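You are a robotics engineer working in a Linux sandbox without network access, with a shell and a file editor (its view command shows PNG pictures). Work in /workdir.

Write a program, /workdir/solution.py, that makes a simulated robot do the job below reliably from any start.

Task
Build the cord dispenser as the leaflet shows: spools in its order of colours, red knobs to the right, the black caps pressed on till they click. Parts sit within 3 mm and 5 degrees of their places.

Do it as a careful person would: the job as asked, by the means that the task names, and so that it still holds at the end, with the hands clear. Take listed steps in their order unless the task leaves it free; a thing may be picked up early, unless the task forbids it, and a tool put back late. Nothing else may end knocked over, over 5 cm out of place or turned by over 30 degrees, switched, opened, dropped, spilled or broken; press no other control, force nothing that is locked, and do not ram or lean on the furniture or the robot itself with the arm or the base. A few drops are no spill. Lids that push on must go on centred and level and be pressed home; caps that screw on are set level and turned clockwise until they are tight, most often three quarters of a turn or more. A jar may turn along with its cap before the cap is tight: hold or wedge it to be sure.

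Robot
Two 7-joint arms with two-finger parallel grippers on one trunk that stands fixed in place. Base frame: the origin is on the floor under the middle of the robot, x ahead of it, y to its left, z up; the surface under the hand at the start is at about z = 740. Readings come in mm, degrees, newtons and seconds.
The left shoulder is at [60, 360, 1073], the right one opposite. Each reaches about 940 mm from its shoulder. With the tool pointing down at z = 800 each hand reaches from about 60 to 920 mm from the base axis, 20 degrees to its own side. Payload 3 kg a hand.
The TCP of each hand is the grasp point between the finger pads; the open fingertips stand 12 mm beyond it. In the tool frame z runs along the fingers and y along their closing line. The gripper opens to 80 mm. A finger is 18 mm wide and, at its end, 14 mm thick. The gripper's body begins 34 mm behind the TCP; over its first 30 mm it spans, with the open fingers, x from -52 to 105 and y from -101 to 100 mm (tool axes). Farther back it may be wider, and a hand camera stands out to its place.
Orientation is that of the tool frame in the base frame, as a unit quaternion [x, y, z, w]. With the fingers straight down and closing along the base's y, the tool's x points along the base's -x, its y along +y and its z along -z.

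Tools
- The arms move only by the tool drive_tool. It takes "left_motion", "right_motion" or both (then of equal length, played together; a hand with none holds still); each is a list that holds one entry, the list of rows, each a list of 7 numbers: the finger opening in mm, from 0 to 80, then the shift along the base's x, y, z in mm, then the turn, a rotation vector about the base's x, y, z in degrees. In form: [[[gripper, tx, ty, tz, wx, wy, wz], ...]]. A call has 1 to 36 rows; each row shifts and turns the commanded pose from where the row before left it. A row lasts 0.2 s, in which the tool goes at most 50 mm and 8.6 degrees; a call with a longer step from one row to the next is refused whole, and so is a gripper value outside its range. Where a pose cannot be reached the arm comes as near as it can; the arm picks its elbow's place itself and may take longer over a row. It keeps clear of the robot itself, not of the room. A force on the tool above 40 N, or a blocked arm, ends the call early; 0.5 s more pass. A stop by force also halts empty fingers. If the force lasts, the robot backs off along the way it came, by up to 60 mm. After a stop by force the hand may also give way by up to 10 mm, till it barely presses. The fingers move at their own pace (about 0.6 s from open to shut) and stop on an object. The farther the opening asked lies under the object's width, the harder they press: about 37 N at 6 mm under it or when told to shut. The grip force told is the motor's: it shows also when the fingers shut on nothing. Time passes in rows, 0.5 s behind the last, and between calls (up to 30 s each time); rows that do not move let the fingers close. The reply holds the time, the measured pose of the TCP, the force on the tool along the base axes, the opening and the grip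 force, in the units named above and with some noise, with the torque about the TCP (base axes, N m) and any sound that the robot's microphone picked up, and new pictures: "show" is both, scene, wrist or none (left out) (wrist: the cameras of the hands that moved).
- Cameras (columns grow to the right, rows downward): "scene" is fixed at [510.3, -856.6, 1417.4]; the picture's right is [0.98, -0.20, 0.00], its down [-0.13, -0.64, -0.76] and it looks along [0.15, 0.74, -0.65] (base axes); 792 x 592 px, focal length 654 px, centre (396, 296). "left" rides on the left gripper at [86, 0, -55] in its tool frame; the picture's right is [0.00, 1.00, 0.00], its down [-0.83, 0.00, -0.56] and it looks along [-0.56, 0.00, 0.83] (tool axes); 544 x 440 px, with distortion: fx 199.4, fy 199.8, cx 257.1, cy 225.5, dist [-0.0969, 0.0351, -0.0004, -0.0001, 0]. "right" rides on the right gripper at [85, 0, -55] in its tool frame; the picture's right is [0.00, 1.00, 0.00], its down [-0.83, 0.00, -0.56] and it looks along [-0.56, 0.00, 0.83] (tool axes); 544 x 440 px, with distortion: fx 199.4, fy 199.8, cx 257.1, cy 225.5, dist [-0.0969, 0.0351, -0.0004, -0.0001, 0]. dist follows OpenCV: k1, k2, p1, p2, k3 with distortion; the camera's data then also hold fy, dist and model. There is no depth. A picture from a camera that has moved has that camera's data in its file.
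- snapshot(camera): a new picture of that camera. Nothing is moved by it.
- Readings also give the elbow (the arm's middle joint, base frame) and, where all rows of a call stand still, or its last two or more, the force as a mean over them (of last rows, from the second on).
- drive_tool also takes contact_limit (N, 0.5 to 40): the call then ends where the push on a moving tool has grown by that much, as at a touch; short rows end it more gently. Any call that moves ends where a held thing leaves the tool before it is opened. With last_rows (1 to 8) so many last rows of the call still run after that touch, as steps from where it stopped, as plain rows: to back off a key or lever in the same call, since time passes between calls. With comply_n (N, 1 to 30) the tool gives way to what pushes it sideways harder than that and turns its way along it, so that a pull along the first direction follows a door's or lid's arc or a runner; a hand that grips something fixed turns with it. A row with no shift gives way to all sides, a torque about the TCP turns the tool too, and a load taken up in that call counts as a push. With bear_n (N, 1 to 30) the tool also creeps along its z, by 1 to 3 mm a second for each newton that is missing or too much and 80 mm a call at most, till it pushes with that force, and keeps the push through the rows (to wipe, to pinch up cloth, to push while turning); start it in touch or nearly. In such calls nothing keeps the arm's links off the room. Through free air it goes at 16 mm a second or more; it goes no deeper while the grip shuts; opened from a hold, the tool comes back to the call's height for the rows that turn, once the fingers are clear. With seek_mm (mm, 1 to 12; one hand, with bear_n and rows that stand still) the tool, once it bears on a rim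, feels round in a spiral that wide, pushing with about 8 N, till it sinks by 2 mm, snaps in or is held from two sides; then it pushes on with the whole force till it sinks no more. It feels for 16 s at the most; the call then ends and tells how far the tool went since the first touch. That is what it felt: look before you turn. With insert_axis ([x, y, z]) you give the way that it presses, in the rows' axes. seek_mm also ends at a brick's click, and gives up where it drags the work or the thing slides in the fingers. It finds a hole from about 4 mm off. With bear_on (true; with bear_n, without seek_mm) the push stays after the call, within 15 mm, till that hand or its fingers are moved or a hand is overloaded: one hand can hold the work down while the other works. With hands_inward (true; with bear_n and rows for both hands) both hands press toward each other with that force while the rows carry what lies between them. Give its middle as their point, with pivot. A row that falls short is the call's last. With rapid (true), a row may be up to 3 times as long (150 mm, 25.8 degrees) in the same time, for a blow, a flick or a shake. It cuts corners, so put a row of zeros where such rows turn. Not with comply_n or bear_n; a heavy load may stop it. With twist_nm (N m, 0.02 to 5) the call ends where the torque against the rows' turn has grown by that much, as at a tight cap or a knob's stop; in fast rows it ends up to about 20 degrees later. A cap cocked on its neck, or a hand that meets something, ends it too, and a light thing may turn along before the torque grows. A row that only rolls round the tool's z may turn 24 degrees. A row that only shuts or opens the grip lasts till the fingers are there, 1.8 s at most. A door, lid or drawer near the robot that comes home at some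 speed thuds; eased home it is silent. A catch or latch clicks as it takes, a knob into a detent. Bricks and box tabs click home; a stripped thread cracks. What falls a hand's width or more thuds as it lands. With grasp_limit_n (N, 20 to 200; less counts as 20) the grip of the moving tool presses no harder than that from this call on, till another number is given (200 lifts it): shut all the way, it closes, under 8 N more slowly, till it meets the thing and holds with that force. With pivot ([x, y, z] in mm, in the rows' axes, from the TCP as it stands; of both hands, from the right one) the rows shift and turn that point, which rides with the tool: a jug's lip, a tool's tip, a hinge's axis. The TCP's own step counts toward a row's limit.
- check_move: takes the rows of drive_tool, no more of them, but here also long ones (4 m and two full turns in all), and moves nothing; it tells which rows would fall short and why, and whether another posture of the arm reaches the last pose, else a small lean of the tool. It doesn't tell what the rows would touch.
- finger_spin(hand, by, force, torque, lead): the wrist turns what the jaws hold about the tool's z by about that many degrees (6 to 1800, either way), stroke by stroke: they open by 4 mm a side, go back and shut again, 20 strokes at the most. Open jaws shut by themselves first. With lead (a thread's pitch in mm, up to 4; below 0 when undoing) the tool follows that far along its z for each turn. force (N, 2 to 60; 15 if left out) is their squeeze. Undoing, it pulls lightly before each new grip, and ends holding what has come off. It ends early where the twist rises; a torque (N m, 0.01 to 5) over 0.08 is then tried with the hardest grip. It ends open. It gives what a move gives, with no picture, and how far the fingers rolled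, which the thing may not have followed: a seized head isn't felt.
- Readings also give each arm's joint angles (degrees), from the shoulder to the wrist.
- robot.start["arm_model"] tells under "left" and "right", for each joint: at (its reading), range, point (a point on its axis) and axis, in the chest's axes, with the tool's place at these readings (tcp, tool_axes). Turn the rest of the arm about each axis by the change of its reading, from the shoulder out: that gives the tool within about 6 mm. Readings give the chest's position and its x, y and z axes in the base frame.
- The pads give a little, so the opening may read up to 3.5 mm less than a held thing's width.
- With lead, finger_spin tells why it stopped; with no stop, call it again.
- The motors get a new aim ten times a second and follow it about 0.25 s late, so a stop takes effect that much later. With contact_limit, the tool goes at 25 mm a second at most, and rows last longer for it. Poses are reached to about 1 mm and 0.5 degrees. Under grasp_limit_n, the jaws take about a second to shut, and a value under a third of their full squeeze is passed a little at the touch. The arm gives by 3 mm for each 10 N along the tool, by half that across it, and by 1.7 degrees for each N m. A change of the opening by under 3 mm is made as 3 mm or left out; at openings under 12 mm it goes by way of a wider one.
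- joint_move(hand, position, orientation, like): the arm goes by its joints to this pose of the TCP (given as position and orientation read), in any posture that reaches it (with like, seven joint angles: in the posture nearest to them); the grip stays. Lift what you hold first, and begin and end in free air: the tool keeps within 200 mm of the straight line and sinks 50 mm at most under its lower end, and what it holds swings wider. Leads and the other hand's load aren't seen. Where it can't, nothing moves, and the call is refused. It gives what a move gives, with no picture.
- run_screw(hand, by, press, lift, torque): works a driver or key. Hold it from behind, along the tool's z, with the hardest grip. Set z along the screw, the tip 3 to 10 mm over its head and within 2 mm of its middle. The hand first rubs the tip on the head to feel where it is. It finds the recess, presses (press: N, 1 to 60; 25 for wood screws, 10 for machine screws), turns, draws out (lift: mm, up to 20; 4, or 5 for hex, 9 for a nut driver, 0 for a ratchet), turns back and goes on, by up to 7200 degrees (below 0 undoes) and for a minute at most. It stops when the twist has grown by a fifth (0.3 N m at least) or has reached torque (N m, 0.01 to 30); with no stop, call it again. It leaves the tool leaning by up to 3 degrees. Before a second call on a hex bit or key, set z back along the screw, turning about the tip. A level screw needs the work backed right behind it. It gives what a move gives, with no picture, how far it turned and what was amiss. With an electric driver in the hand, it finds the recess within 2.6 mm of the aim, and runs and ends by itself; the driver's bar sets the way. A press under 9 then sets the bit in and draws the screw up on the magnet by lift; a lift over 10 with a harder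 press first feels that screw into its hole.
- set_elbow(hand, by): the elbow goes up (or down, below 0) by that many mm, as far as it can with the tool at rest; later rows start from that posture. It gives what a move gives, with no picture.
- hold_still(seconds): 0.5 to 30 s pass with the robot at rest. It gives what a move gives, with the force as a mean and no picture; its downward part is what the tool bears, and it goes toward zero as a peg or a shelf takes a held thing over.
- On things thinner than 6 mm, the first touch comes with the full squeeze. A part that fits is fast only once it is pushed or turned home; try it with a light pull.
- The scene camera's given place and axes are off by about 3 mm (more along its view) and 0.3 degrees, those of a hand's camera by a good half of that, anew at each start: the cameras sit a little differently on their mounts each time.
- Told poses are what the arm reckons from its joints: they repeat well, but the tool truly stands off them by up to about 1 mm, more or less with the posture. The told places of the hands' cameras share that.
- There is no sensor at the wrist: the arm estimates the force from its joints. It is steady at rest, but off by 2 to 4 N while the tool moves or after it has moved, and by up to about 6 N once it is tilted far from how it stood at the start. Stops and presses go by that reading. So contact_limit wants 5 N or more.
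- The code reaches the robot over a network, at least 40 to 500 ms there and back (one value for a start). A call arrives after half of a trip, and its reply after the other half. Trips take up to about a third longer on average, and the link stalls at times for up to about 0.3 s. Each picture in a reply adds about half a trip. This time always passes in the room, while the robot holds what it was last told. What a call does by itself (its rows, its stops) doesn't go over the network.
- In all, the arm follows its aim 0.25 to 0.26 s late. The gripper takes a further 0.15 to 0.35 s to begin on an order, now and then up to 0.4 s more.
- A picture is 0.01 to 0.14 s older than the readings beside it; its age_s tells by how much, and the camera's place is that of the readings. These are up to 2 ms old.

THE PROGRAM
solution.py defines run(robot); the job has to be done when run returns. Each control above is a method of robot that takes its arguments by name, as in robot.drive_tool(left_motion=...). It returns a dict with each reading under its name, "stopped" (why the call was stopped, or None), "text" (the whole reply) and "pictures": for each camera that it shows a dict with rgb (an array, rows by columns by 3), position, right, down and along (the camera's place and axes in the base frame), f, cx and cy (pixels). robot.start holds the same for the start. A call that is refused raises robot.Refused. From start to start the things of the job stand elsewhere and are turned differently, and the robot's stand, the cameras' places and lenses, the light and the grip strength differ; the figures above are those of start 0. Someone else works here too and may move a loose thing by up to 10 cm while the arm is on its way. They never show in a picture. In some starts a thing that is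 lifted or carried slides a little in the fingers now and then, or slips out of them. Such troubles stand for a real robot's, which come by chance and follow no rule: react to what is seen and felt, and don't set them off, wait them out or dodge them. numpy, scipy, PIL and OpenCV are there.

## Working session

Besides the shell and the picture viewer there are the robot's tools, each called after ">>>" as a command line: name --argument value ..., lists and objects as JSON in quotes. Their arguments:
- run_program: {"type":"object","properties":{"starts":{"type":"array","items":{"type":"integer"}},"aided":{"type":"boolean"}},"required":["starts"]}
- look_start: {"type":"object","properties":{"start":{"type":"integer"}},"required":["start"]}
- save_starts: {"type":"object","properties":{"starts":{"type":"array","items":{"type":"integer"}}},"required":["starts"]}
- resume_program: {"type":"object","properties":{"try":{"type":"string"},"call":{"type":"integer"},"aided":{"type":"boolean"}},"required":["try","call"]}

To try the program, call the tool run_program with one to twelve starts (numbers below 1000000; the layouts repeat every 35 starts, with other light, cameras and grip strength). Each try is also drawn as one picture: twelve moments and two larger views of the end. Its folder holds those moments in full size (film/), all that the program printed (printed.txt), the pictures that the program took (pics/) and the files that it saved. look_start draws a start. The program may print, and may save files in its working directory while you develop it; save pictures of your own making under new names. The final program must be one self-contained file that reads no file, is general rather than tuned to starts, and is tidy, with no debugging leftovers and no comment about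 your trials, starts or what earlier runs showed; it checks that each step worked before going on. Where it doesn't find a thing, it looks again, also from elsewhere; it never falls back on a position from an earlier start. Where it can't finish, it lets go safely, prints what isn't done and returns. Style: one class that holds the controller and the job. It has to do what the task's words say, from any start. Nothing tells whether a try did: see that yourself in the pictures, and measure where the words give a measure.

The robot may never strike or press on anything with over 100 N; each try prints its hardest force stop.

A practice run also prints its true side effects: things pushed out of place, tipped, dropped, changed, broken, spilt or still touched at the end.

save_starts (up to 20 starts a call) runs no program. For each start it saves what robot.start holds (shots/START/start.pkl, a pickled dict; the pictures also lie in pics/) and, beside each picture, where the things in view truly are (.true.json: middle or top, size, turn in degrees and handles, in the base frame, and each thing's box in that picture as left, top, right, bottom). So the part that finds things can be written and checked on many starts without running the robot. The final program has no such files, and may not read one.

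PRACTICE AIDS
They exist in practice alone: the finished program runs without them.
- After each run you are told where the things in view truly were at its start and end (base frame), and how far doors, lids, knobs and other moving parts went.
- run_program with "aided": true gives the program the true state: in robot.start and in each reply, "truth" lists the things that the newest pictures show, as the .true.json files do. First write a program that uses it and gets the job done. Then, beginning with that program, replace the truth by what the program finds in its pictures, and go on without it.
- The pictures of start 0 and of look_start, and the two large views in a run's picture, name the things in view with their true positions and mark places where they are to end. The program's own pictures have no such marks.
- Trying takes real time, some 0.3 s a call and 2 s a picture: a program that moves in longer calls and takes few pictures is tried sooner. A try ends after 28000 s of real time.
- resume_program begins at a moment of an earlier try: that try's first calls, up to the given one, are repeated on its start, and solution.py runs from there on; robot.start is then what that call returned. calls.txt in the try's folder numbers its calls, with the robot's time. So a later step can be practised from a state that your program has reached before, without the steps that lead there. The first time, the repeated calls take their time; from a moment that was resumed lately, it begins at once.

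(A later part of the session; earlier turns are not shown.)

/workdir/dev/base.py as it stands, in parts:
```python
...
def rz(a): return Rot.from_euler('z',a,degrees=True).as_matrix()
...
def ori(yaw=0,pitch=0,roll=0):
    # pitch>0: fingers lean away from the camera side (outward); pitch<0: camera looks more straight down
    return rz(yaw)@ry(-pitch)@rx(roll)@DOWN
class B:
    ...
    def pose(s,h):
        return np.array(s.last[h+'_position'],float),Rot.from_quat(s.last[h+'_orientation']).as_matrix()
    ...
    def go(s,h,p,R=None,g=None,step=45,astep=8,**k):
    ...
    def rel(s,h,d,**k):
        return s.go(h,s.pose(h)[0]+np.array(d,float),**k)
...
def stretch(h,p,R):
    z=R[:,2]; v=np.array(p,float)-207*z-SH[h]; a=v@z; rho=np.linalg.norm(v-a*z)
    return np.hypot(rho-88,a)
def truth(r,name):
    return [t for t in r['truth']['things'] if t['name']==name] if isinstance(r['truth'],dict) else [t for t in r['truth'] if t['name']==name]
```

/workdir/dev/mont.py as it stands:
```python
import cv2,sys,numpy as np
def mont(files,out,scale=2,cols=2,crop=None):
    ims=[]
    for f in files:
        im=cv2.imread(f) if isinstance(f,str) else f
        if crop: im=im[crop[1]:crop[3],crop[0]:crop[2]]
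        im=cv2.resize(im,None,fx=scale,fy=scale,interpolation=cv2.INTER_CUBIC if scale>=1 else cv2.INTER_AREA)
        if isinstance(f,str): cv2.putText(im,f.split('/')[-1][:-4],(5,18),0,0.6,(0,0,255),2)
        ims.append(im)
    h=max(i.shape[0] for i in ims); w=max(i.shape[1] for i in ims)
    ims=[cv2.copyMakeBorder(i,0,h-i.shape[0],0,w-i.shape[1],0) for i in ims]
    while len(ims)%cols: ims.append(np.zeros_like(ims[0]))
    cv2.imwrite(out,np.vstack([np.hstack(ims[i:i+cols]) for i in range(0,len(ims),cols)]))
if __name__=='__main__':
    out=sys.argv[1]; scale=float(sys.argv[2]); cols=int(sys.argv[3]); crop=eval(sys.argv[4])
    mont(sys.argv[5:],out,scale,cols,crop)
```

View /workdir/w/a.png

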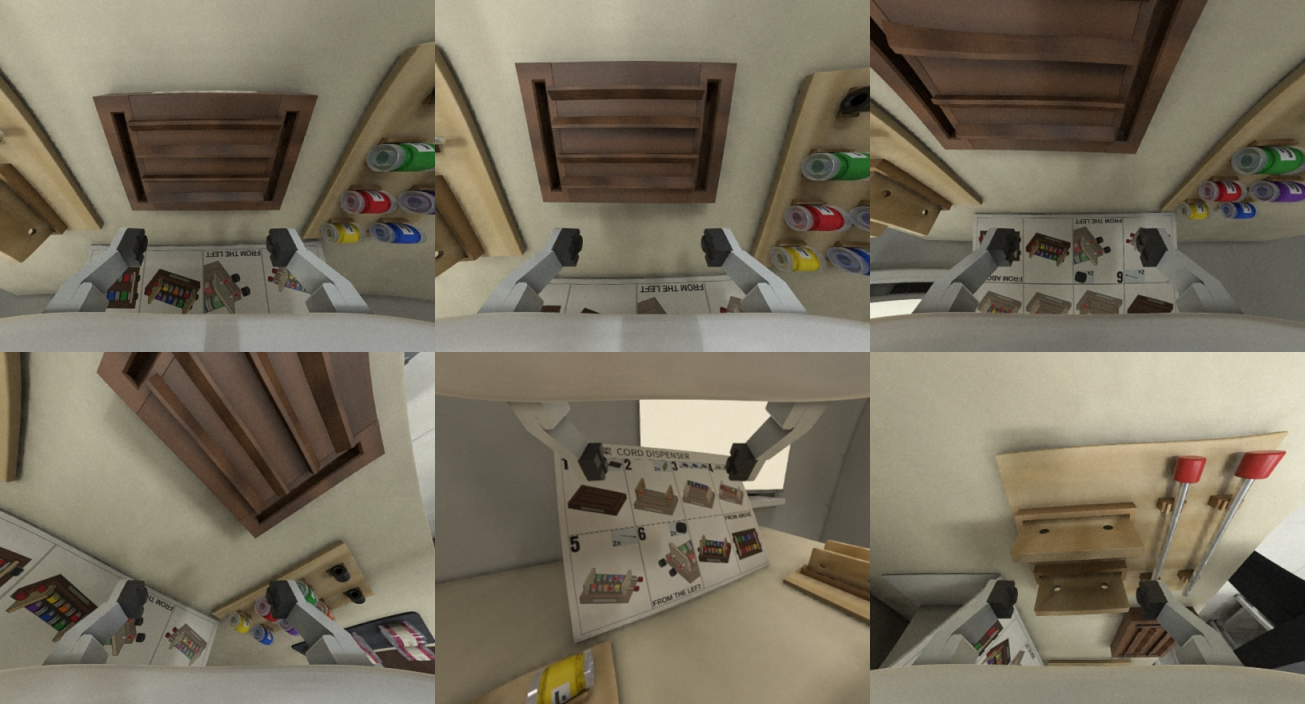

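```bash
cd /workdir; cat > dev/vis.py <<'E'
import numpy as np,cv2
from scipy.spatial.transform import Rotation as Rot
from base import rz,rx,ry
class View:
    def __init__(s,pic,cal=None):
        s.rgb=pic['rgb']; s.img=cv2.GaussianBlur(pic['rgb'].astype(np.float32),(0,0),0.6)
        R=np.array([pic['right'],pic['down'],pic['along']],float).T
        u,_,vt=np.linalg.svd(R); s.R0=u@vt; s.p0=np.array(pic['position'],float)
        s.f=np.array([pic['f'],pic.get('fy',pic['f'])]); s.c=np.array([pic['cx'],pic['cy']])
        s.d=np.array(pic.get('dist',np.zeros(5)),float); s.set(np.zeros(6) if cal is None else cal)
    def set(s,cal):
        s.p=s.p0+s.R0@cal[:3]; s.R=s.R0@Rot.from_rotvec(np.radians(cal[3:6])).as_matrix()
        s.fs=1+cal[6]/100 if len(cal)>6 else 1
    def project(s,P):
        q=(np.asarray(P,float)-s.p)@s.R; z=np.maximum(q[...,2],1.)
        x=q[...,0]/z; y=q[...,1]/z; r=x*x+y*y; k1,k2,p1,p2,k3=s.d
        g=1+r*(k1+r*(k2+r*k3))
        return np.stack([x*g+2*p1*x*y+p2*(r+2*x*x),y*g+p1*(r+2*y*y)+2*p2*x*y],-1)*s.f*s.fs+s.c
    def ray(s,uv):
        uv=np.asarray(uv,float); m=(uv-s.c)/s.f/s.fs; x,y=m[...,0].copy(),m[...,1].copy(); k1,k2,p1,p2,k3=s.d
        for _ in range(25):
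            r=x*x+y*y; g=1+r*(k1+r*(k2+r*k3))
            x,y=(m[...,0]-2*p1*x*y-p2*(r+2*x*x))/g,(m[...,1]-p1*(r+2*y*y)-2*p2*x*y)/g
        d=np.stack([x,y,np.ones_like(x)],-1)@s.R.T
        return d/np.linalg.norm(d,axis=-1,keepdims=True)
    def onplane(s,uv,z,n=(0,0,1)):
        d=s.ray(uv); n=np.array(n,float)
        return s.p+d*((z-s.p@n)/(d@n))[...,None]
    def sample(s,uv,img=None):
        img=s.img if img is None else img
        sh=uv.shape[:-1]; m=uv.reshape(sh[0],-1,2).astype(np.float32)
        o=cv2.remap(img,m[...,0],m[...,1],cv2.INTER_LINEAR,borderMode=cv2.BORDER_REPLICATE)
        return o.reshape(sh+img.shape[2:])
    def ortho(s,O,U,V,ur,vr,res=0.2):
        a=np.arange(ur[0],ur[1],res); b=np.arange(vr[0],vr[1],res)
        P=np.array(O)+a[None,:,None]*np.array(U)+b[:,None,None]*np.array(V)
        uv=s.project(P).astype(np.float32)
        return cv2.remap(s.rgb,uv[...,0],uv[...,1],cv2.INTER_CUBIC)
def free(uv):
    u,v=uv[...,0],uv[...,1]
    ok=(u>4)&(u<539)&(v>4)&(v<355)
    du=np.abs(u-260)
    ok&=~((v>266)&(du>62)&(du<115+(v-266)*1.1))
    return ok
def seg(a,b,n,m=0.04):
    t=np.linspace(m,1-m,n)[:,None]; a=np.array(a,float); b=np.array(b,float)
    return a+(b-a)*t,np.tile((b-a)/np.linalg.norm(b-a),(n,1))
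def measure(v,P,T,N,pol,W,thr=2.,chan=None):
    """P points, T tangents, N outward dirs (3D); pol +1: brighter outward"""
    uv=v.project(P); t=v.project(P+T*0.5)-uv; t/=np.linalg.norm(t,axis=1,keepdims=True)+1e-9
    n=np.stack([-t[:,1],t[:,0]],1); sg=np.sign(((v.project(P+N*0.5)-uv)*n).sum(1)); n*=sg[:,None]
    k=np.arange(-W-2,W+2.01,0.5); a=np.array([-1.5,0,1.5])
    G=uv[:,None,None]+k[None,:,None,None]*n[:,None,None]+a[None,None,:,None]*t[:,None,None]
    I=v.sample(G).mean(2)
    D=I[:,2:]-I[:,:-2]; kk=k[1:-1]
    g=D@np.array(chan if chan is not None else [1/3]*3)
    g=np.where(pol[:,None]==0,np.linalg.norm(D,axis=2)/1.7,g*pol[:,None])
    pk=np.zeros_like(g,bool); pk[:,1:-1]=(g[:,1:-1]>=g[:,:-2])&(g[:,1:-1]>g[:,2:])
    sc=np.where(pk&(np.abs(kk)<=W),g*np.exp(-0.5*(kk/(W*0.8))**2),0); i=np.clip(sc.argmax(1),1,len(kk)-2); r=np.arange(len(P))
    a_,b_,c_=g[r,i-1],g[r,i],g[r,i+1]; off=kk[i]+0.25*(a_-c_)/np.minimum(a_-2*b_+c_,-1e-6)
    ok=(sc[r,i]>0)&(b_>thr)&free(uv)
    return uv+off[:,None]*n,n,ok,b_
def fit(views,model,x,prior,Ws=(8,5,3,2,2),calidx=None,verbose=False,freeidx=None,thr=2.):
    """model(x,view)->P,T,N,pol,vis ; calidx(view)->slice"""
    x=np.array(x,float); x0=x.copy(); prior=np.array(prior,float)
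    idx=np.where(prior>0)[0]
    def setc(x):
        if calidx is not None:
            for v in views: v.set(x[calidx(v)])
    for W in Ws:
        setc(x); M=[]
        for v in views:
            P,T,N,pol,vis=model(x,v); m,n,ok,g=measure(v,P,T,N,pol,W,thr); M.append((m,n,ok&vis,g))
        def res(x):
            setc(x); return np.concatenate([((v.project(model(x,v)[0])-m)*n).sum(1)[ok] for v,(m,n,ok,g) in zip(views,M)])
        gs=np.concatenate([g[ok] for m,n,ok,g in M])
        for it in range(3):
            r=res(x)
            if it==0: J=np.stack([(res(x+np.eye(len(x))[j]*0.02)-r)/0.02 for j in idx],1)
            sc=max(0.25,W/5); w=1/(1+(r/sc)**2)*np.minimum(gs/10,1)/0.3**2
            H=J.T@(J*w[:,None])+np.diag(1/prior[idx]**2)
            x[idx]-=np.linalg.solve(H,J.T@(w*r)+(x-x0)[idx]/prior[idx]**2)
    r=res(x); sd=np.zeros(len(x)); sd[idx]=np.sqrt(np.diag(np.linalg.inv(H)))
    if verbose: print('n',len(r),'med|r|',np.median(np.abs(r)).round(3))
    return x,sd,M
def draw(v,P,M=None,k=3,crop=None):
    im=cv2.resize(v.rgb[:,:,::-1],None,fx=k,fy=k,interpolation=cv2.INTER_CUBIC)
    for q in v.project(P): 
        if np.abs(q).max()<2000: cv2.circle(im,tuple(np.round((q+0.5)*k-0.5).astype(int)),1,(0,255,0),-1)
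    if M is not None:
        for q in M[0][M[2]]: cv2.circle(im,tuple(np.round((q+0.5)*k-0.5).astype(int)),1,(0,0,255),-1)
    return im
E
cat > dev/m1.py <<'E'
import pickle,sys
sys.path.insert(0,'dev')
from vis import *
from mont import mont
np.set_printoptions(precision=2,suppress=True,linewidth=200)
def plinth(x,v):
    X,Y,yaw,L,W,zt,zb,s0,s1,sl=x[:10]; R=rz(yaw); c=np.array([X,Y,0]); cam=(v.p-c)@R
    out=[]
    def add(a,b,N,pol,vis,n):
        P,T=seg(a,b,n); out.append((P@R.T+c,T@R.T,np.tile(R@np.array(N,float),(n,1)),np.full(n,pol),np.full(n,vis)))
    for s in(1,-1):
        sv=cam[1]*s>W/2
        add([-L/2,s*W/2,zt],[L/2,s*W/2,zt],[0,s,0],1,cam[1]*s<W/2-3,30)
        add([-L/2,s*W/2,zb],[L/2,s*W/2,zb],[0,s,-1],1,cam[1]*s>W/2+15,30)
        add([s*L/2,-W/2,zt],[s*L/2,W/2,zt],[s,0,0],1,cam[0]*s<L/2-3,24)
        add([s*L/2,-W/2,zb],[s*L/2,W/2,zb],[s,0,-1],1,cam[0]*s>L/2+15,24)
        add([s*s1,-sl,zt],[s*s1,sl,zt],[s,0,0],1,True,16)
        add([s*s0,-sl,zt],[s*s0,sl,zt],[-s,0,0],1,cam[0]*s>s0-30,16)
        for q in (1,-1):
            add([s*s0,q*sl,zt],[s*s1,q*sl,zt],[0,q,0],1,True,3)
            add([s*L/2,q*W/2,zb+2],[s*L/2,q*W/2,zt-2],[s,q,0],1,(cam[0]*s>L/2)!=(cam[1]*q>W/2),5)
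    return [np.concatenate(a) for a in zip(*out)]
if __name__=='__main__':
  for st,sel in [(0,slice(0,99)),(14,slice(0,99)),(15,slice(2,99))]:
    d=pickle.load(open(f'runs/004_start{st}/data.pkl','rb'))
    E=[e for e in d if e['tag']=='plinth' and e['h']=='right'][sel]
    t=[x for x in E[0]['read']['truth'] if x['name']=='dispenser plinth'][0] if E[0]['read'].get('truth') else None
    V=[View(e['pic']) for e in E]
    x=[t['centre'][0],t['centre'][1],t['yaw'],184,128,768,740,67,78,51]+[0]*7
    x,sd,M=fit(V,plinth,x,[5,5,3,0,0,5,0,0,0,0,3,3,3,.5,.5,.5,0],(12,8,5),lambda v:slice(10,17))
    x,sd,M=fit(V,plinth,x,[5,5,3,3,3,5,5,3,3,3,3,3,3,.5,.5,.5,1],(5,3,2,2),lambda v:slice(10,17),True)
    print(st,t['centre'],t['yaw']); print(x); print(sd)
    for v in V:
        y,_,_=fit([v],plinth,x,[5,5,3,0,0,0,0,0,0,0]+[0]*7,(2,2)); print((y-x)[:3],end=' ')
    print()
    pickle.dump(x,open(f'w/cal{st}.pkl','wb'))
    if st==14: mont([draw(V[i],plinth(x,V[i])[0][plinth(x,V[i])[4]],M[i],2)[100:640,150:900] for i in (0,3,5,7)],'w/a.png',1,2)
E
python3 dev/m1.py
```

```text
n 1693 med|r| 0.266
0 [749.0, -135.0, 757.0] -86.0
[ 750.81 -135.08  -85.73  185.3   128.88  766.87  742.74   70.38   79.77   51.59    1.53   -0.6     3.37    0.23    0.22    0.07   -0.58]
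[0.02 0.01 0.04 0.11 0.08 0.09 0.09 0.05 0.05 0.05 0.08 0.09 0.12 0.02 0.03 0.03 0.07]
[0.21 0.05 0.02] [-0.05 -0.13 -0.  ] [0.   0.05 0.01] [-0.1  0.1  0. ] [0.02 0.   0.02] [-0.03  0.01 -0.03] [ 0.03 -0.15  0.02] [ 0.33  0.02 -0.01] [-0.13  0.   -0.  ] [0.07 0.07 0.07] [ 0.07 -0.08 -0.03] 
n 1721 med|r| 0.267
14 [749.0, -143.0, 757.0] -84.0
[ 749.11 -142.65  -83.78  184.96  128.5   764.86  741.85   69.62   79.62   51.     -1.17    0.11   -2.8     0.06    0.17    0.11   -0.14]
[0.02 0.01 0.04 0.11 0.09 0.1  0.09 0.06 0.05 0.06 0.08 0.09 0.14 0.02 0.03 0.03 0.08]
[ 0.1  -0.1   0.07] [-0.   -0.14  0.02] [-0.08  0.1   0.01] [ 0.25 -0.1  -0.2 ] [-0.25  0.04  0.02] [ 0.04 -0.02  0.01] [0.1  0.16 0.05] [-0.51 -0.11 -0.02] [-0.   -0.02  0.  ] [ 0.09 -0.    0.01] [-0.27 -0.02  0.05] 
n 1144 med|r| 0.269
15 [628.0, -156.0, 757.0] -92.0
[ 627.88 -156.78  -92.07  184.12  127.87  766.52  740.63   68.1    78.58   51.68   -0.86   -2.77    1.85   -0.02    0.08   -0.16   -0.13]
[0.06 0.06 0.04 0.12 0.09 0.11 0.18 0.05 0.06 0.05 0.07 0.11 0.12 0.02 0.02 0.03 0.05]
[ 0.3  -0.12 -0.07] [-0.19 -1.04  0.03] [-0.22  0.01  0.03] [ 0.37 -0.09 -0.17] [ 0.16  0.09 -0.04] [-0.12  0.06 -0.01] [0.01 0.02 0.13] [ 0.04  0.18 -0.08] [-0.13  0.02  0.09] [ 0.13 -0.07  0.04] 
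```

View /workdir/w/a.png

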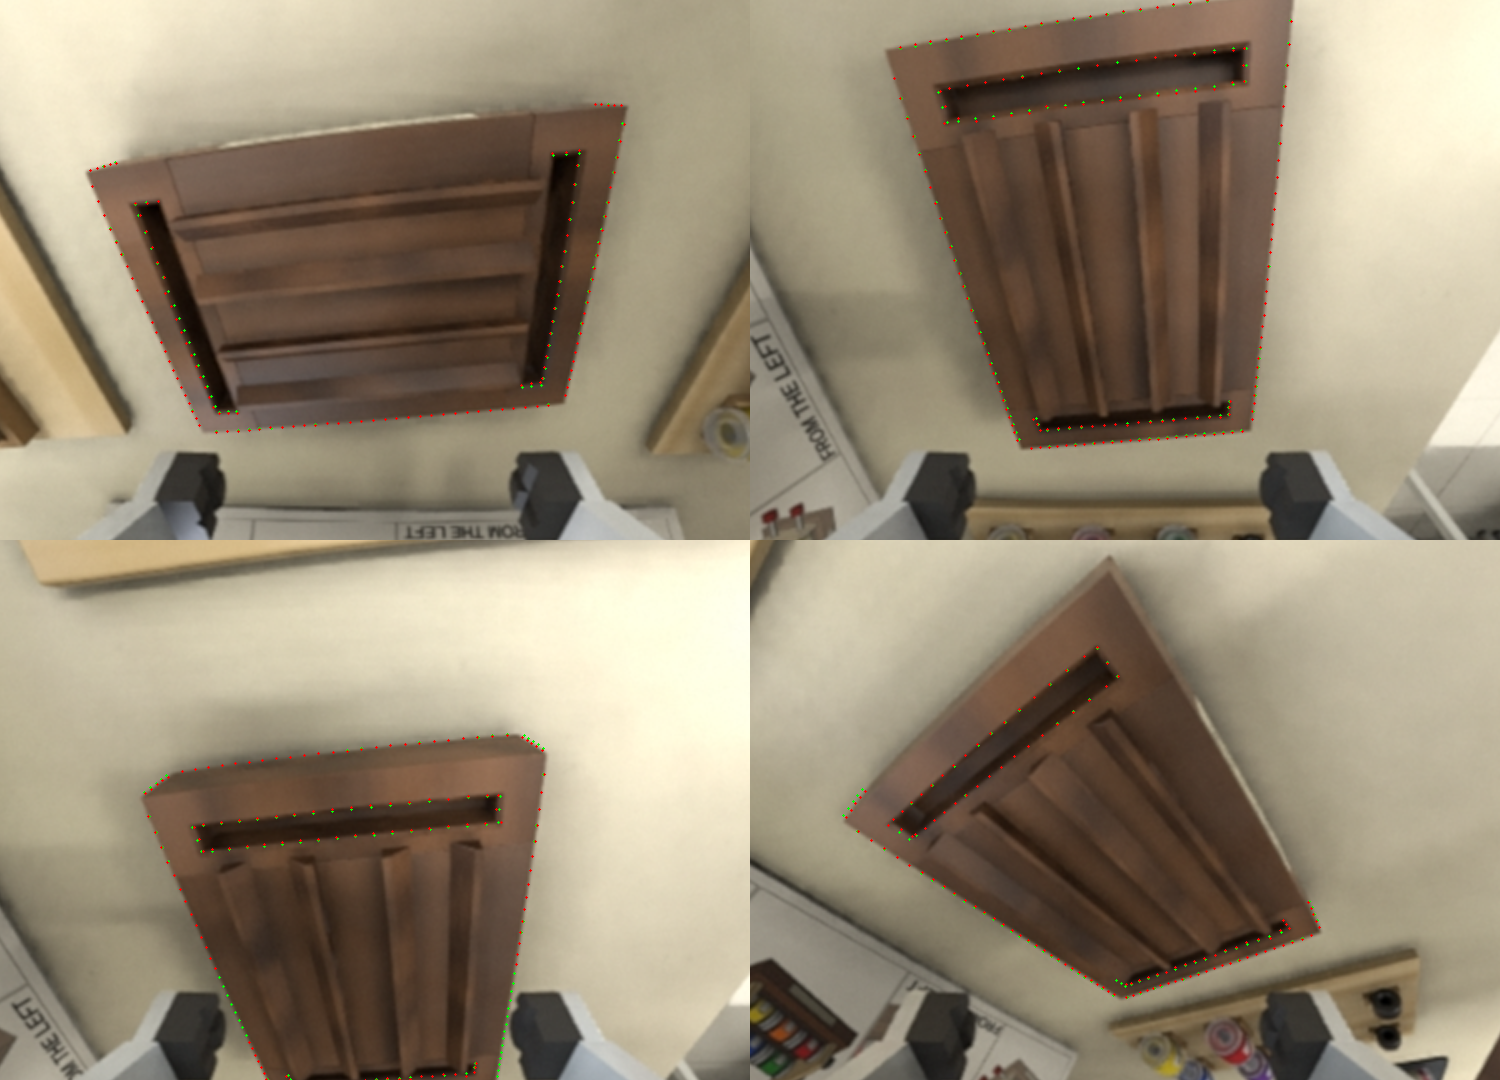

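```bash
cd /workdir; cat > dev/m2.py <<'E'
import pickle,sys
sys.path.insert(0,'dev')
from vis import *
from mont import mont
def grid(im,ur,vr,res,step=5):
    im=np.ascontiguousarray(im[:,:,::-1])
    for a in np.arange(np.ceil(ur[0]/step)*step,ur[1],step):
        x=int(round((a-ur[0])/res)); cv2.line(im,(x,0),(x,6 if a%10 else 10),(0,255,0),1)
        if a%10==0: cv2.putText(im,'%d'%a,(x-10,22),0,0.38,(0,255,0),1)
    for a in np.arange(np.ceil(min(vr)/step)*step,max(vr),step):
        y=int(round((a-vr[0])/res)); cv2.line(im,(0,y),(6 if a%10 else 10,y),(0,255,0),1)
        if a%10==0: cv2.putText(im,'%d'%a,(12,y+4),0,0.38,(0,255,0),1)
    return im
def bright(im,g=1.8): return np.clip(im.astype(float)*g,0,255).astype(np.uint8)
if __name__=='__main__':
    st=14
    d=pickle.load(open(f'runs/004_start{st}/data.pkl','rb')); x=pickle.load(open(f'w/cal{st}.pkl','rb'))
    E=[e for e in d if e['tag']=='plinth' and e['h']=='right']
    R=rz(x[2]); c=np.array([x[0],x[1],0]); out=[]
    for i in (4,5):
        v=View(E[i]['pic'],x[10:]); print((v.p-c)@R)
        ur=(-70,70); vr=(-785,-755)
        out.append(grid(bright(v.ortho(c+R@[66,0,0],R[:,1],[0,0,-1],ur,vr,0.1)),ur,vr,0.1))
    v=View(E[5]['pic'],x[10:]); ur=(-70,70); vr=(50,98)
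    out.append(grid(bright(v.ortho(c+[0,0,x[5]],R[:,1],R[:,0],ur,vr,0.1)),ur,vr,0.1))
    cv2.imwrite('w/a.png',np.vstack(out))
E
python3 dev/m2.py
```

```text
[138.85853851 -13.96669846 869.53049582]
[128.95424172 -12.37290678 885.67165644]
```

View /workdir/w/a.png

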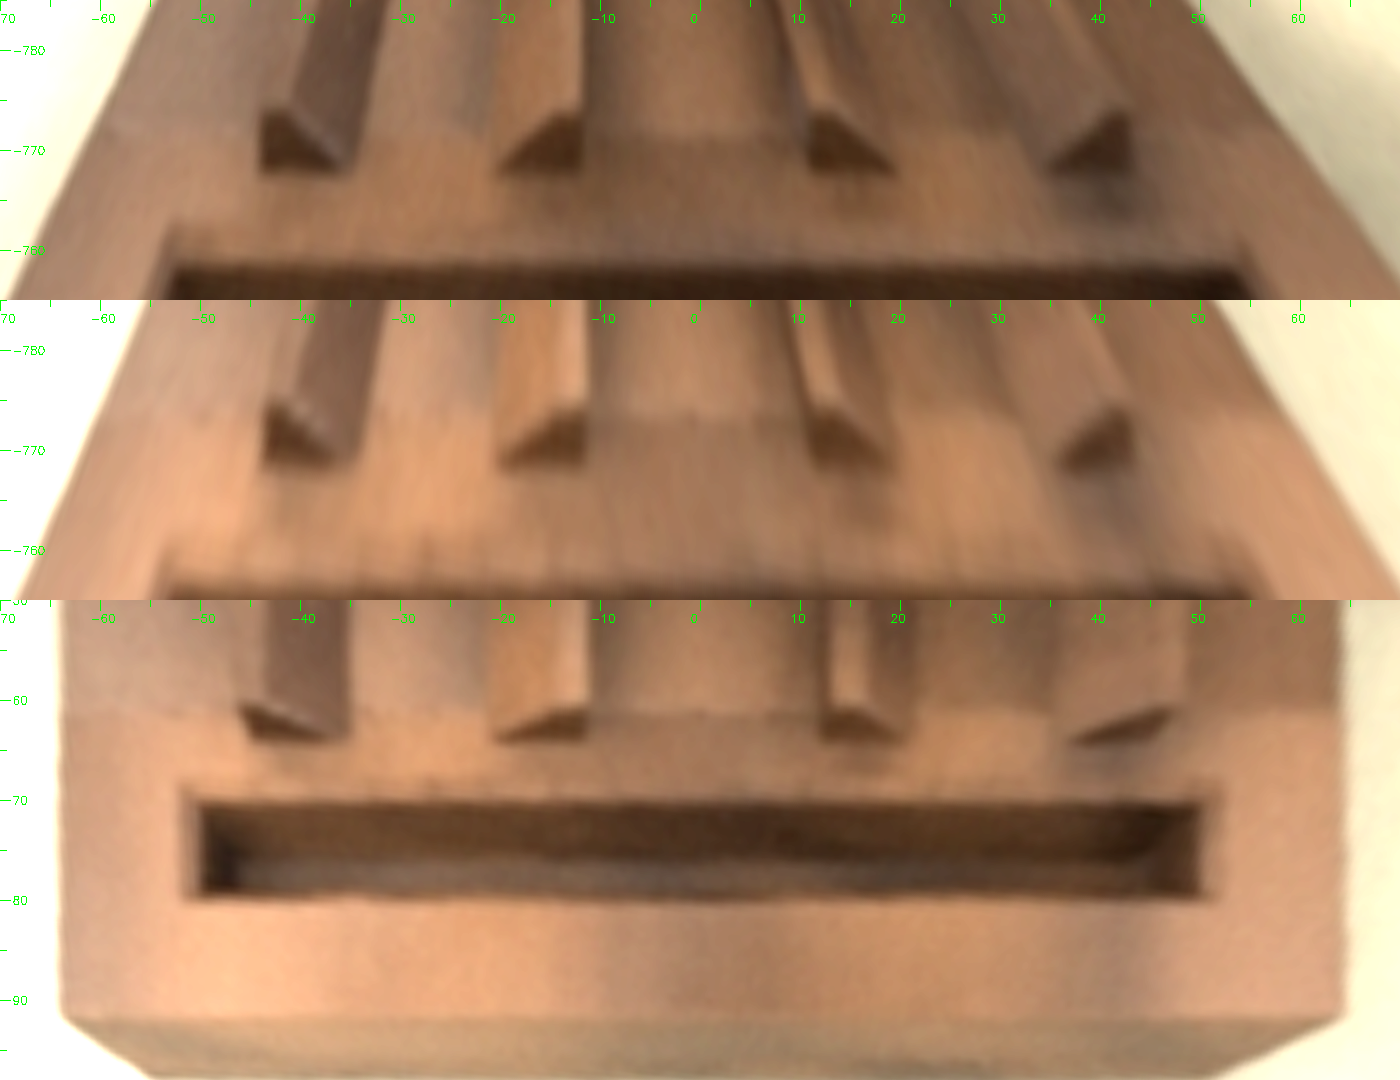

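```bash
cd /workdir; cat > dev/m3.py <<'E'
import pickle,sys
sys.path.insert(0,'dev')
from vis import *
from m2 import grid,bright
from mont import mont
np.set_printoptions(precision=2,suppress=True,linewidth=200)
def circ(c,U,V,r,n):
    a=np.linspace(0,2*np.pi,n,endpoint=False)[:,None]; N=np.cos(a)*U+np.sin(a)*V
    return c+r*N,-np.sin(a)*U+np.cos(a)*V,N
def cheek(x,v):
    X,Y,yaw,th,W,zt,hy,hz,hr,tilt=x[:10]; R=rz(yaw)@ry(tilt); c=np.array([X,Y,zt]); cam=(v.p-c)@R
    out=[]
    def addp(P,T,N,pol,vis):
        n=len(P); out.append((P@R.T+c,T@R.T,(N*np.ones((n,1)))@R.T,np.full(n,pol),np.ones(n,bool)&vis))
    def add(a,b,N,pol,vis,n): addp(*seg(a,b,n),np.array(N,float),pol,vis)
    f=np.sign(cam[0])
    for s in(1,-1):
        add([s*th/2,-W/2,0],[s*th/2,W/2,0],[s,0,0],0,True,24)
        add([-th/2,s*W/2,0],[th/2,s*W/2,0],[0,s,0],0,True,3)
        add([f*th/2,s*W/2,0],[f*th/2,s*W/2,-44],[0,s,0],0,abs(cam[0])>30,10)
        P,T,N=circ(np.array([f*th/2,s*hy,-hz]),np.array([0,1,0]),np.array([0,0,1]),hr,16)
        addp(P,T,N,0,abs(cam[0])>50)
    return [np.concatenate(a) for a in zip(*out)]
for st in (0,14,15):
    d=pickle.load(open(f'runs/004_start{st}/data.pkl','rb')); cal=pickle.load(open(f'w/cal{st}.pkl','rb'))[10:]
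    E=[e for e in d if e['tag']=='cheek']
    t=sorted([x for x in E[0]['read']['truth'] if x['name']=='dispenser cheek'],key=lambda t:t['centre'][1])[0]
    V=[View(e['pic'],cal) for e in E]
    x=[t['centre'][0],t['centre'][1],t['yaw'],9,100,812,28,31,4,0]
    x,sd,M=fit(V,cheek,x,[3,3,1,0,0,3,0,2,0,0],(4,3,3))
    x,sd,M=fit(V,cheek,x,[3,3,1,1,2,3,2,2,1,1],(3,2,2),None,True)
    print(t['centre'],t['yaw'],x,'\n',sd)
    if st==14:
        R=rz(x[2]); out=[]
        for i in (0,1):
            ur=(-60,60); vr=(-8,62)
            out.append(grid(V[i].ortho(np.array([x[0],x[1],x[5]])+R@[4.5,0,0],R[:,1],[0,0,-1],ur,vr,0.16),ur,vr,0.16))
        cv2.imwrite('w/a.png',np.hstack(out))
E
python3 dev/m3.py
```

```text
n 533 med|r| 0.247
[786.0, -452.0, 781.0] -87.0 [ 787.49 -451.99  -87.58    8.55  100.49  811.46   28.07   29.76    3.89    0.84] 
 [0.03 0.03 0.03 0.03 0.07 0.03 0.04 0.08 0.03 0.12]
n 537 med|r| 0.314
[789.0, -435.0, 781.0] -85.0 [ 789.94 -434.54  -85.03    8.8    99.43  809.29   27.83   29.06    3.86    0.91] 
 [0.03 0.03 0.03 0.04 0.08 0.03 0.05 0.09 0.03 0.12]
n 535 med|r| 0.351
[784.0, -442.0, 781.0] -86.0 [ 783.7  -442.37  -85.78    8.63   99.64  810.98   27.83   29.52    3.94    1.22] 
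 [0.03 0.03 0.03 0.04 0.08 0.04 0.04 0.09 0.03 0.13]
```

View /workdir/w/a.png

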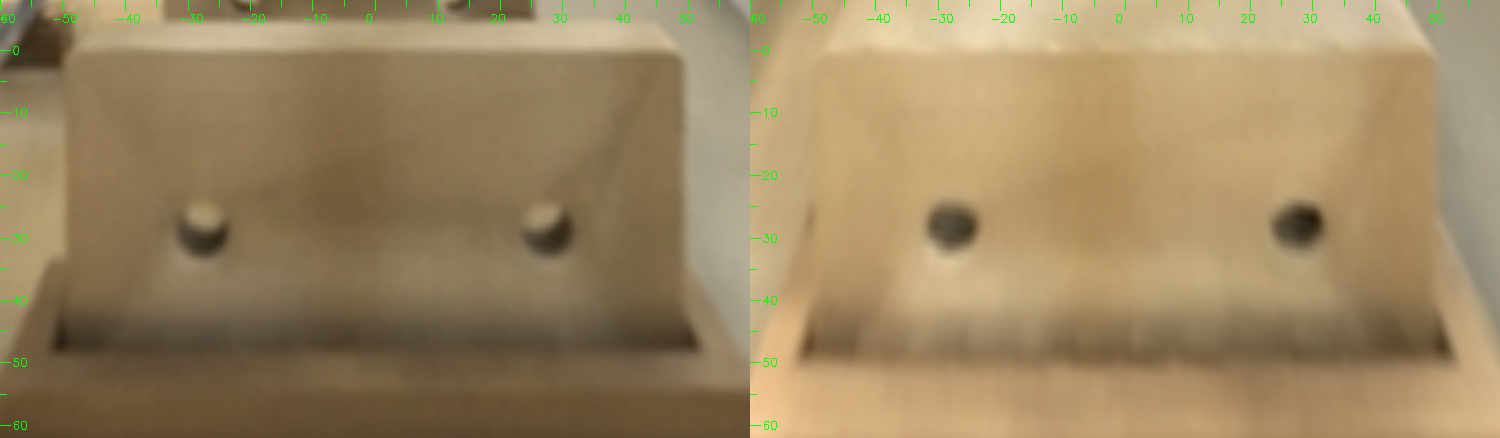

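```bash
cd /workdir; cat > dev/m4.py <<'E'
import pickle,sys
sys.path.insert(0,'dev')
from vis import *
from m2 import grid,bright
from m1 import plinth
from mont import mont
np.set_printoptions(precision=2,suppress=True,linewidth=200)
st=15
d=pickle.load(open(f'runs/004_start{st}/data.pkl','rb')); cal=pickle.load(open(f'w/cal{st}.pkl','rb'))[10:]
E=[e for e in d if e['tag']=='rod']; v=View(E[1]['pic'],cal); R=rz(-86); c=np.array([631,-414,766.3])
ur=(-105,105); vr=(-22,22)
a=grid(v.ortho(c,R[:,0],R[:,1],ur,vr,0.14),ur,vr,0.14)
st=0
d=pickle.load(open(f'runs/004_start{st}/data.pkl','rb'))
E=[e for e in d if e['tag']=='spool']
V=[View(e['pic']) for e in E]
for v in V: print(v.p)
out=[]
def o(v,O,U,W,r,g=1): 
    res=2*r/300; im=v.ortho(O,U,W,(-r,r),(-r,r),res)[:300,:300]
    return grid(bright(im,g),(-r,r),(-r,r),res)
row1=[o(V[1],[705,80,765.5],[0,1,0],[1,0,0],28),o(V[1],[644,80,761],[0,1,0],[1,0,0],20,1.6),o(V[5],[705,58,765.5],[1,0,0],[0,0,-1],22),o(V[5],[644,71,761],[1,0,0],[0,0,-1],16,3),o(V[3],[644,169,761],[1,0,0],[0,0,-1],16,3)]
cv2.imwrite('w/a.png',np.vstack([a[:,:1500],np.hstack(row1)]))
E
python3 dev/m4.py
```

```text
[619.1 120.5 888.3]
[629.9 122.5 891.9]
[674.6 232.5 857.3]
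[673.8 252.5 831.2]
[658.9  -7.8 857.6]
[654.4 -30.1 830.5]
[645.4 121.  885.8]
[644.9 179.9 888.4]
[644.3  62.  888.8]
```

View /workdir/w/a.png

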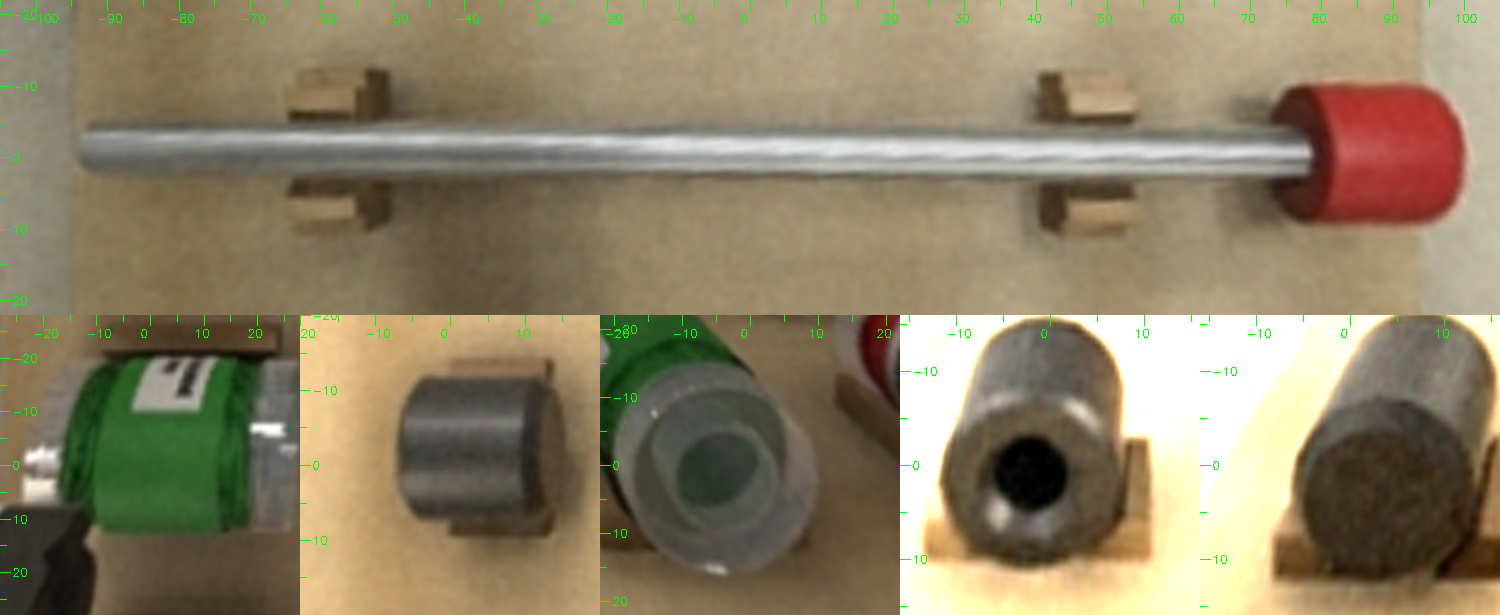

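```bash
cd /workdir
cat > solution.py <<'E'
import sys,os,pickle
sys.path.insert(0,'/workdir/dev')
from base import *
from vis import *
from m1 import plinth
np.set_printoptions(precision=2,suppress=True,linewidth=200)
def run(robot):
    b=B(robot); s=robot.start
    def T(n):
        r=robot.snapshot(camera='right'); return [(t['centre'],t['yaw'],t['tilt'],t['foot_top_z']) for t in truth(r,n)]
    def settle(h,p,R,n=4,**k):
        b.go(h,p,R,**k)
        for i in range(n):
            p1,R1=b.pose(h); e=p1-p; w=np.degrees(Rot.from_matrix(R1@R.T).as_rotvec()); print('   err',e,w)
            if np.abs(e).max()<0.15 and np.abs(w).max()<0.12: break
            b.go(h,p,R)
    P=truth(s,'dispenser plinth')[0]; C=sorted(truth(s,'dispenser cheek'),key=lambda c:c['centre'][1])
    b.go('left',[550,300,1000],ori())
    c=np.array(C[1]['centre']); R=ori(C[1]['yaw']+90)
    settle('right',np.array([c[0],c[1],850]),R,g=40)
    settle('right',np.array([c[0],c[1],803]),R)
    b.go('right',b.pose('right')[0],g=0); b.st('right','grip'); print(b.last['text'])
    b.rel('right',[0,0,50]); b.st('right','lift'); print(T('dispenser cheek'))
    Rp=rz(P['yaw']); slot=np.array(P['centre'])+Rp@[73.5,0,0]; R=ori(P['yaw']+90)
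    settle('right',np.array([slot[0],slot[1],850]),R); print(T('dispenser cheek'))
    settle('right',np.array([slot[0],slot[1],824]),R); print(T('dispenser cheek')); b.st('right')
    for i in range(10):
        b.rel('right',[0,0,-3],step=1,contact_limit=8); b.st('right','down')
        if b.last['stopped']: break
    print(b.last['text'])
    print(T('dispenser cheek'),T('dispenser plinth'))
    b.rel('right',[0,0,1.5]); b.st('right','up')
    for d in ([-30,0,0],[-30,0,0],[-30,0,0],[0,30,0]):
        b.rel('right',d,step=5); b.st('right','drag'); print(T('dispenser cheek'),T('dispenser plinth'))
    b.go('right',b.pose('right')[0],rz(-20)@b.pose('right')[1],astep=2); b.st('right','turn'); print(T('dispenser cheek'),T('dispenser plinth'))
    b.go('right',b.pose('right')[0],g=30); b.st('right','open')
    b.rel('right',[0,0,50]); print(T('dispenser cheek'),T('dispenser plinth'))
E
```

```text
(no output)
```

>>> run_program --starts '[0]' --aided true

```text
start 0: the program ran to its end; ended at 74 s after 58 calls; force stops 0; side effects: none; picture: runs/005_start0/film.png
truly, at the start (base frame, mm): dispenser plinth middle [749.0, -135.0, 757.0], turned -86.0 degrees; dispenser cheek middle [783.0, -372.0, 781.0], turned -87.0 degrees; dispenser cheek middle [786.0, -452.0, 781.0], turned -87.0 degrees; cherry cord spool middle [767.0, 80.0, 765.0], turned 0.0 degrees; tangerine cord spool middle [705.0, 160.0, 765.0], turned 0.0 degrees; canary cord spool middle [829.0, 80.0, 765.0], turned 0.0 degrees; fern cord spool middle [705.0, 80.0, 765.0], turned 0.0 degrees; cobalt cord spool middle [829.0, 160.0, 765.0], turned 0.0 degrees; iris cord spool middle [767.0, 160.0, 765.0], turned 0.0 degrees; spool rod middle [634.0, -419.0, 767.0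], turned -177.0 degrees; spool rod middle [689.0, -417.0, 767.0], turned -177.0 degrees; rod cap middle [644.0, 160.0, 761.0], turned 180.0 degrees; rod cap middle [644.0, 80.0, 761.0], turned 180.0 degrees; spool board middle [740.0, 120.0, 749.0], turned -90.0 degrees; rod board middle [730.0, -414.0, 753.0], turned -87.0 degrees; spool pack middle [622.0, 375.0, 759.0], turned -95.0 degrees
truly, at the end (base frame, mm): dispenser plinth middle [687.0, -106.0, 757.0], turned -106.0 degrees; dispenser cheek middle [667.0, -178.0, 782.0], turned -106.0 degrees; dispenser cheek middle [786.0, -452.0, 781.0], turned -87.0 degrees; cherry cord spool middle [767.0, 80.0, 765.0], turned 0.0 degrees; tangerine cord spool middle [705.0, 160.0, 765.0], turned 0.0 degrees; canary cord spool middle [829.0, 80.0, 765.0], turned 0.0 degrees; fern cord spool middle [705.0, 80.0, 765.0], turned 0.0 degrees; cobalt cord spool middle [829.0, 160.0, 765.0], turned 0.0 degrees; iris cord spool middle [767.0, 160.0, 765.0], turned 0.0 degrees; spool rod middle [634.0, -419.0, 767.0], turned -177.0 degrees; spool rod middle [689.0, -417.0, 767.0], turned -177.0 degrees; rod cap middle [644.0, 160.0, 761.0], turned 180.0 degrees; rod cap middle [644.0, 80.0, 761.0], turned 180.0 degrees; spool pack middle [622.0, 375.0, 759.0], turned -95.0 degrees; rod board middle [730.0, -414.0, 753.0], turned -87.0 degrees; spool pack middle [710.0, 375.0, 759.0], turned -84.0 degrees
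3, -0.08, -0.06]
left_grip_width: 80.0
left_finger_force: 0.1
left_joint angles: [5.5, -3.9, 1.6, 134.4, 0.1, 49.4, 7.0]
left_elbow: [120.0, 352.2, 1393.9]
right_position: [753.4, -208.7, 803.9]
right_orientation: [-0.029, 1.0, 0.002, 0.01]
right_force: [-8.0, -3.6, 18.4]
right_moment: [0.12, -0.34, -0.09]
right_grip_width: 8.9
right_finger_force: 37.4
right_joint angles: [11.0, 47.9, 1.6, 87.5, -1.7, 43.6, 9.9]
right_elbow: [344.2, -303.0, 1223.9]
right joints allow a turn about the tool's z of: [130.0, -240.0]
chest position: [-0.7, 0.0, 1073.0]
chest axes: [[1.0, 0.0, 0.0007], [0.0, 1.0, -0.0001], [-0.0007, 0.0001, 1.0]]
[([752.0, -209.0, 782.0], -87.0, 0, [752.0, 813.0]), ([786.0, -452.0, 781.0], -87.0, 0, [751.0, 812.0])] [([748.0, -135.0, 757.0], -87.0, 0, [740.0, 775.0])]
up right t 51.4 p [753.5, -208.7, 803.8] F [-8.2, -3.4, 16.6] M [0.1, -0.35, -0.09] w 8.9 gf 37.1 stop None
drag right t 53.6 p [727.1, -208.3, 802.3] F [10.1, -0.4, 8.5] M [-0.01, 0.07, -0.25] w 8.9 gf 37.2 stop None
[([728.0, -208.0, 783.0], -87.0, 0, [752.0, 813.0]), ([786.0, -452.0, 781.0], -87.0, 0, [751.0, 812.0])] [([724.0, -133.0, 757.0], -87.0, 0, [740.0, 775.0])]
drag right t 57.0 p [697.2, -208.6, 800.5] F [9.1, -0.2, 6.0] M [0.17, 0.16, -0.2] w 8.9 gf 37.2 stop None
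[([700.0, -208.0, 783.0], -87.0, 0, [752.0, 813.0]), ([786.0, -452.0, 781.0], -87.0, 0, [751.0, 812.0])] [([696.0, -134.0, 757.0], -87.0, 0, [740.0, 775.0])]
drag right t 60.4 p [666.0, -208.4, 799.5] F [8.0, -0.8, 7.1] M [0.26, 0.06, -0.26] w 8.9 gf 37.2 stop None
[([670.0, -208.0, 783.0], -87.0, 0, [752.0, 813.0]), ([786.0, -452.0, 781.0], -87.0, 0, [751.0, 812.0])] [([667.0, -134.0, 757.0], -87.0, 0, [740.0, 775.0])]
drag right t 63.8 p [663.8, -180.3, 797.7] F [1.4, -5.2, 5.4] M [0.11, -0.05, -0.25] w 8.9 gf 36.7 stop None
[([668.0, -180.0, 783.0], -87.0, 1, [752.0, 813.0]), ([786.0, -452.0, 781.0], -87.0, 0, [751.0, 812.0])] [([664.0, -106.0, 757.0], -87.0, 0, [740.0, 775.0])]
turn right t 68.2 p [663.0, -176.7, 797.3] F [-3.3, 0.2, 7.3] M [0.01, 0.05, 0.2] w 8.9 gf 36.9 stop None
[([667.0, -178.0, 783.0], -106.0, 0, [752.0, 813.0]), ([786.0, -452.0, 781.0], -87.0, 0, [751.0, 812.0])] [([687.0, -106.0, 758.0], -106.0, 0, [740.0, 775.0])]
open right t 71.5 p [663.0, -176.6, 797.2] F [0.1, -1.4, -0.1] M [0.11, -0.07, -0.15] w 30.0 gf 0.1 stop None
[([667.0, -178.0, 782.0], -106.0, 0, [752.0, 813.0]), ([786.0, -452.0, 781.0], -87.0, 0, [751.0, 812.0])] [([687.0, -106.0, 757.0], -106.0, 0, [740.0, 775.0])]
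```

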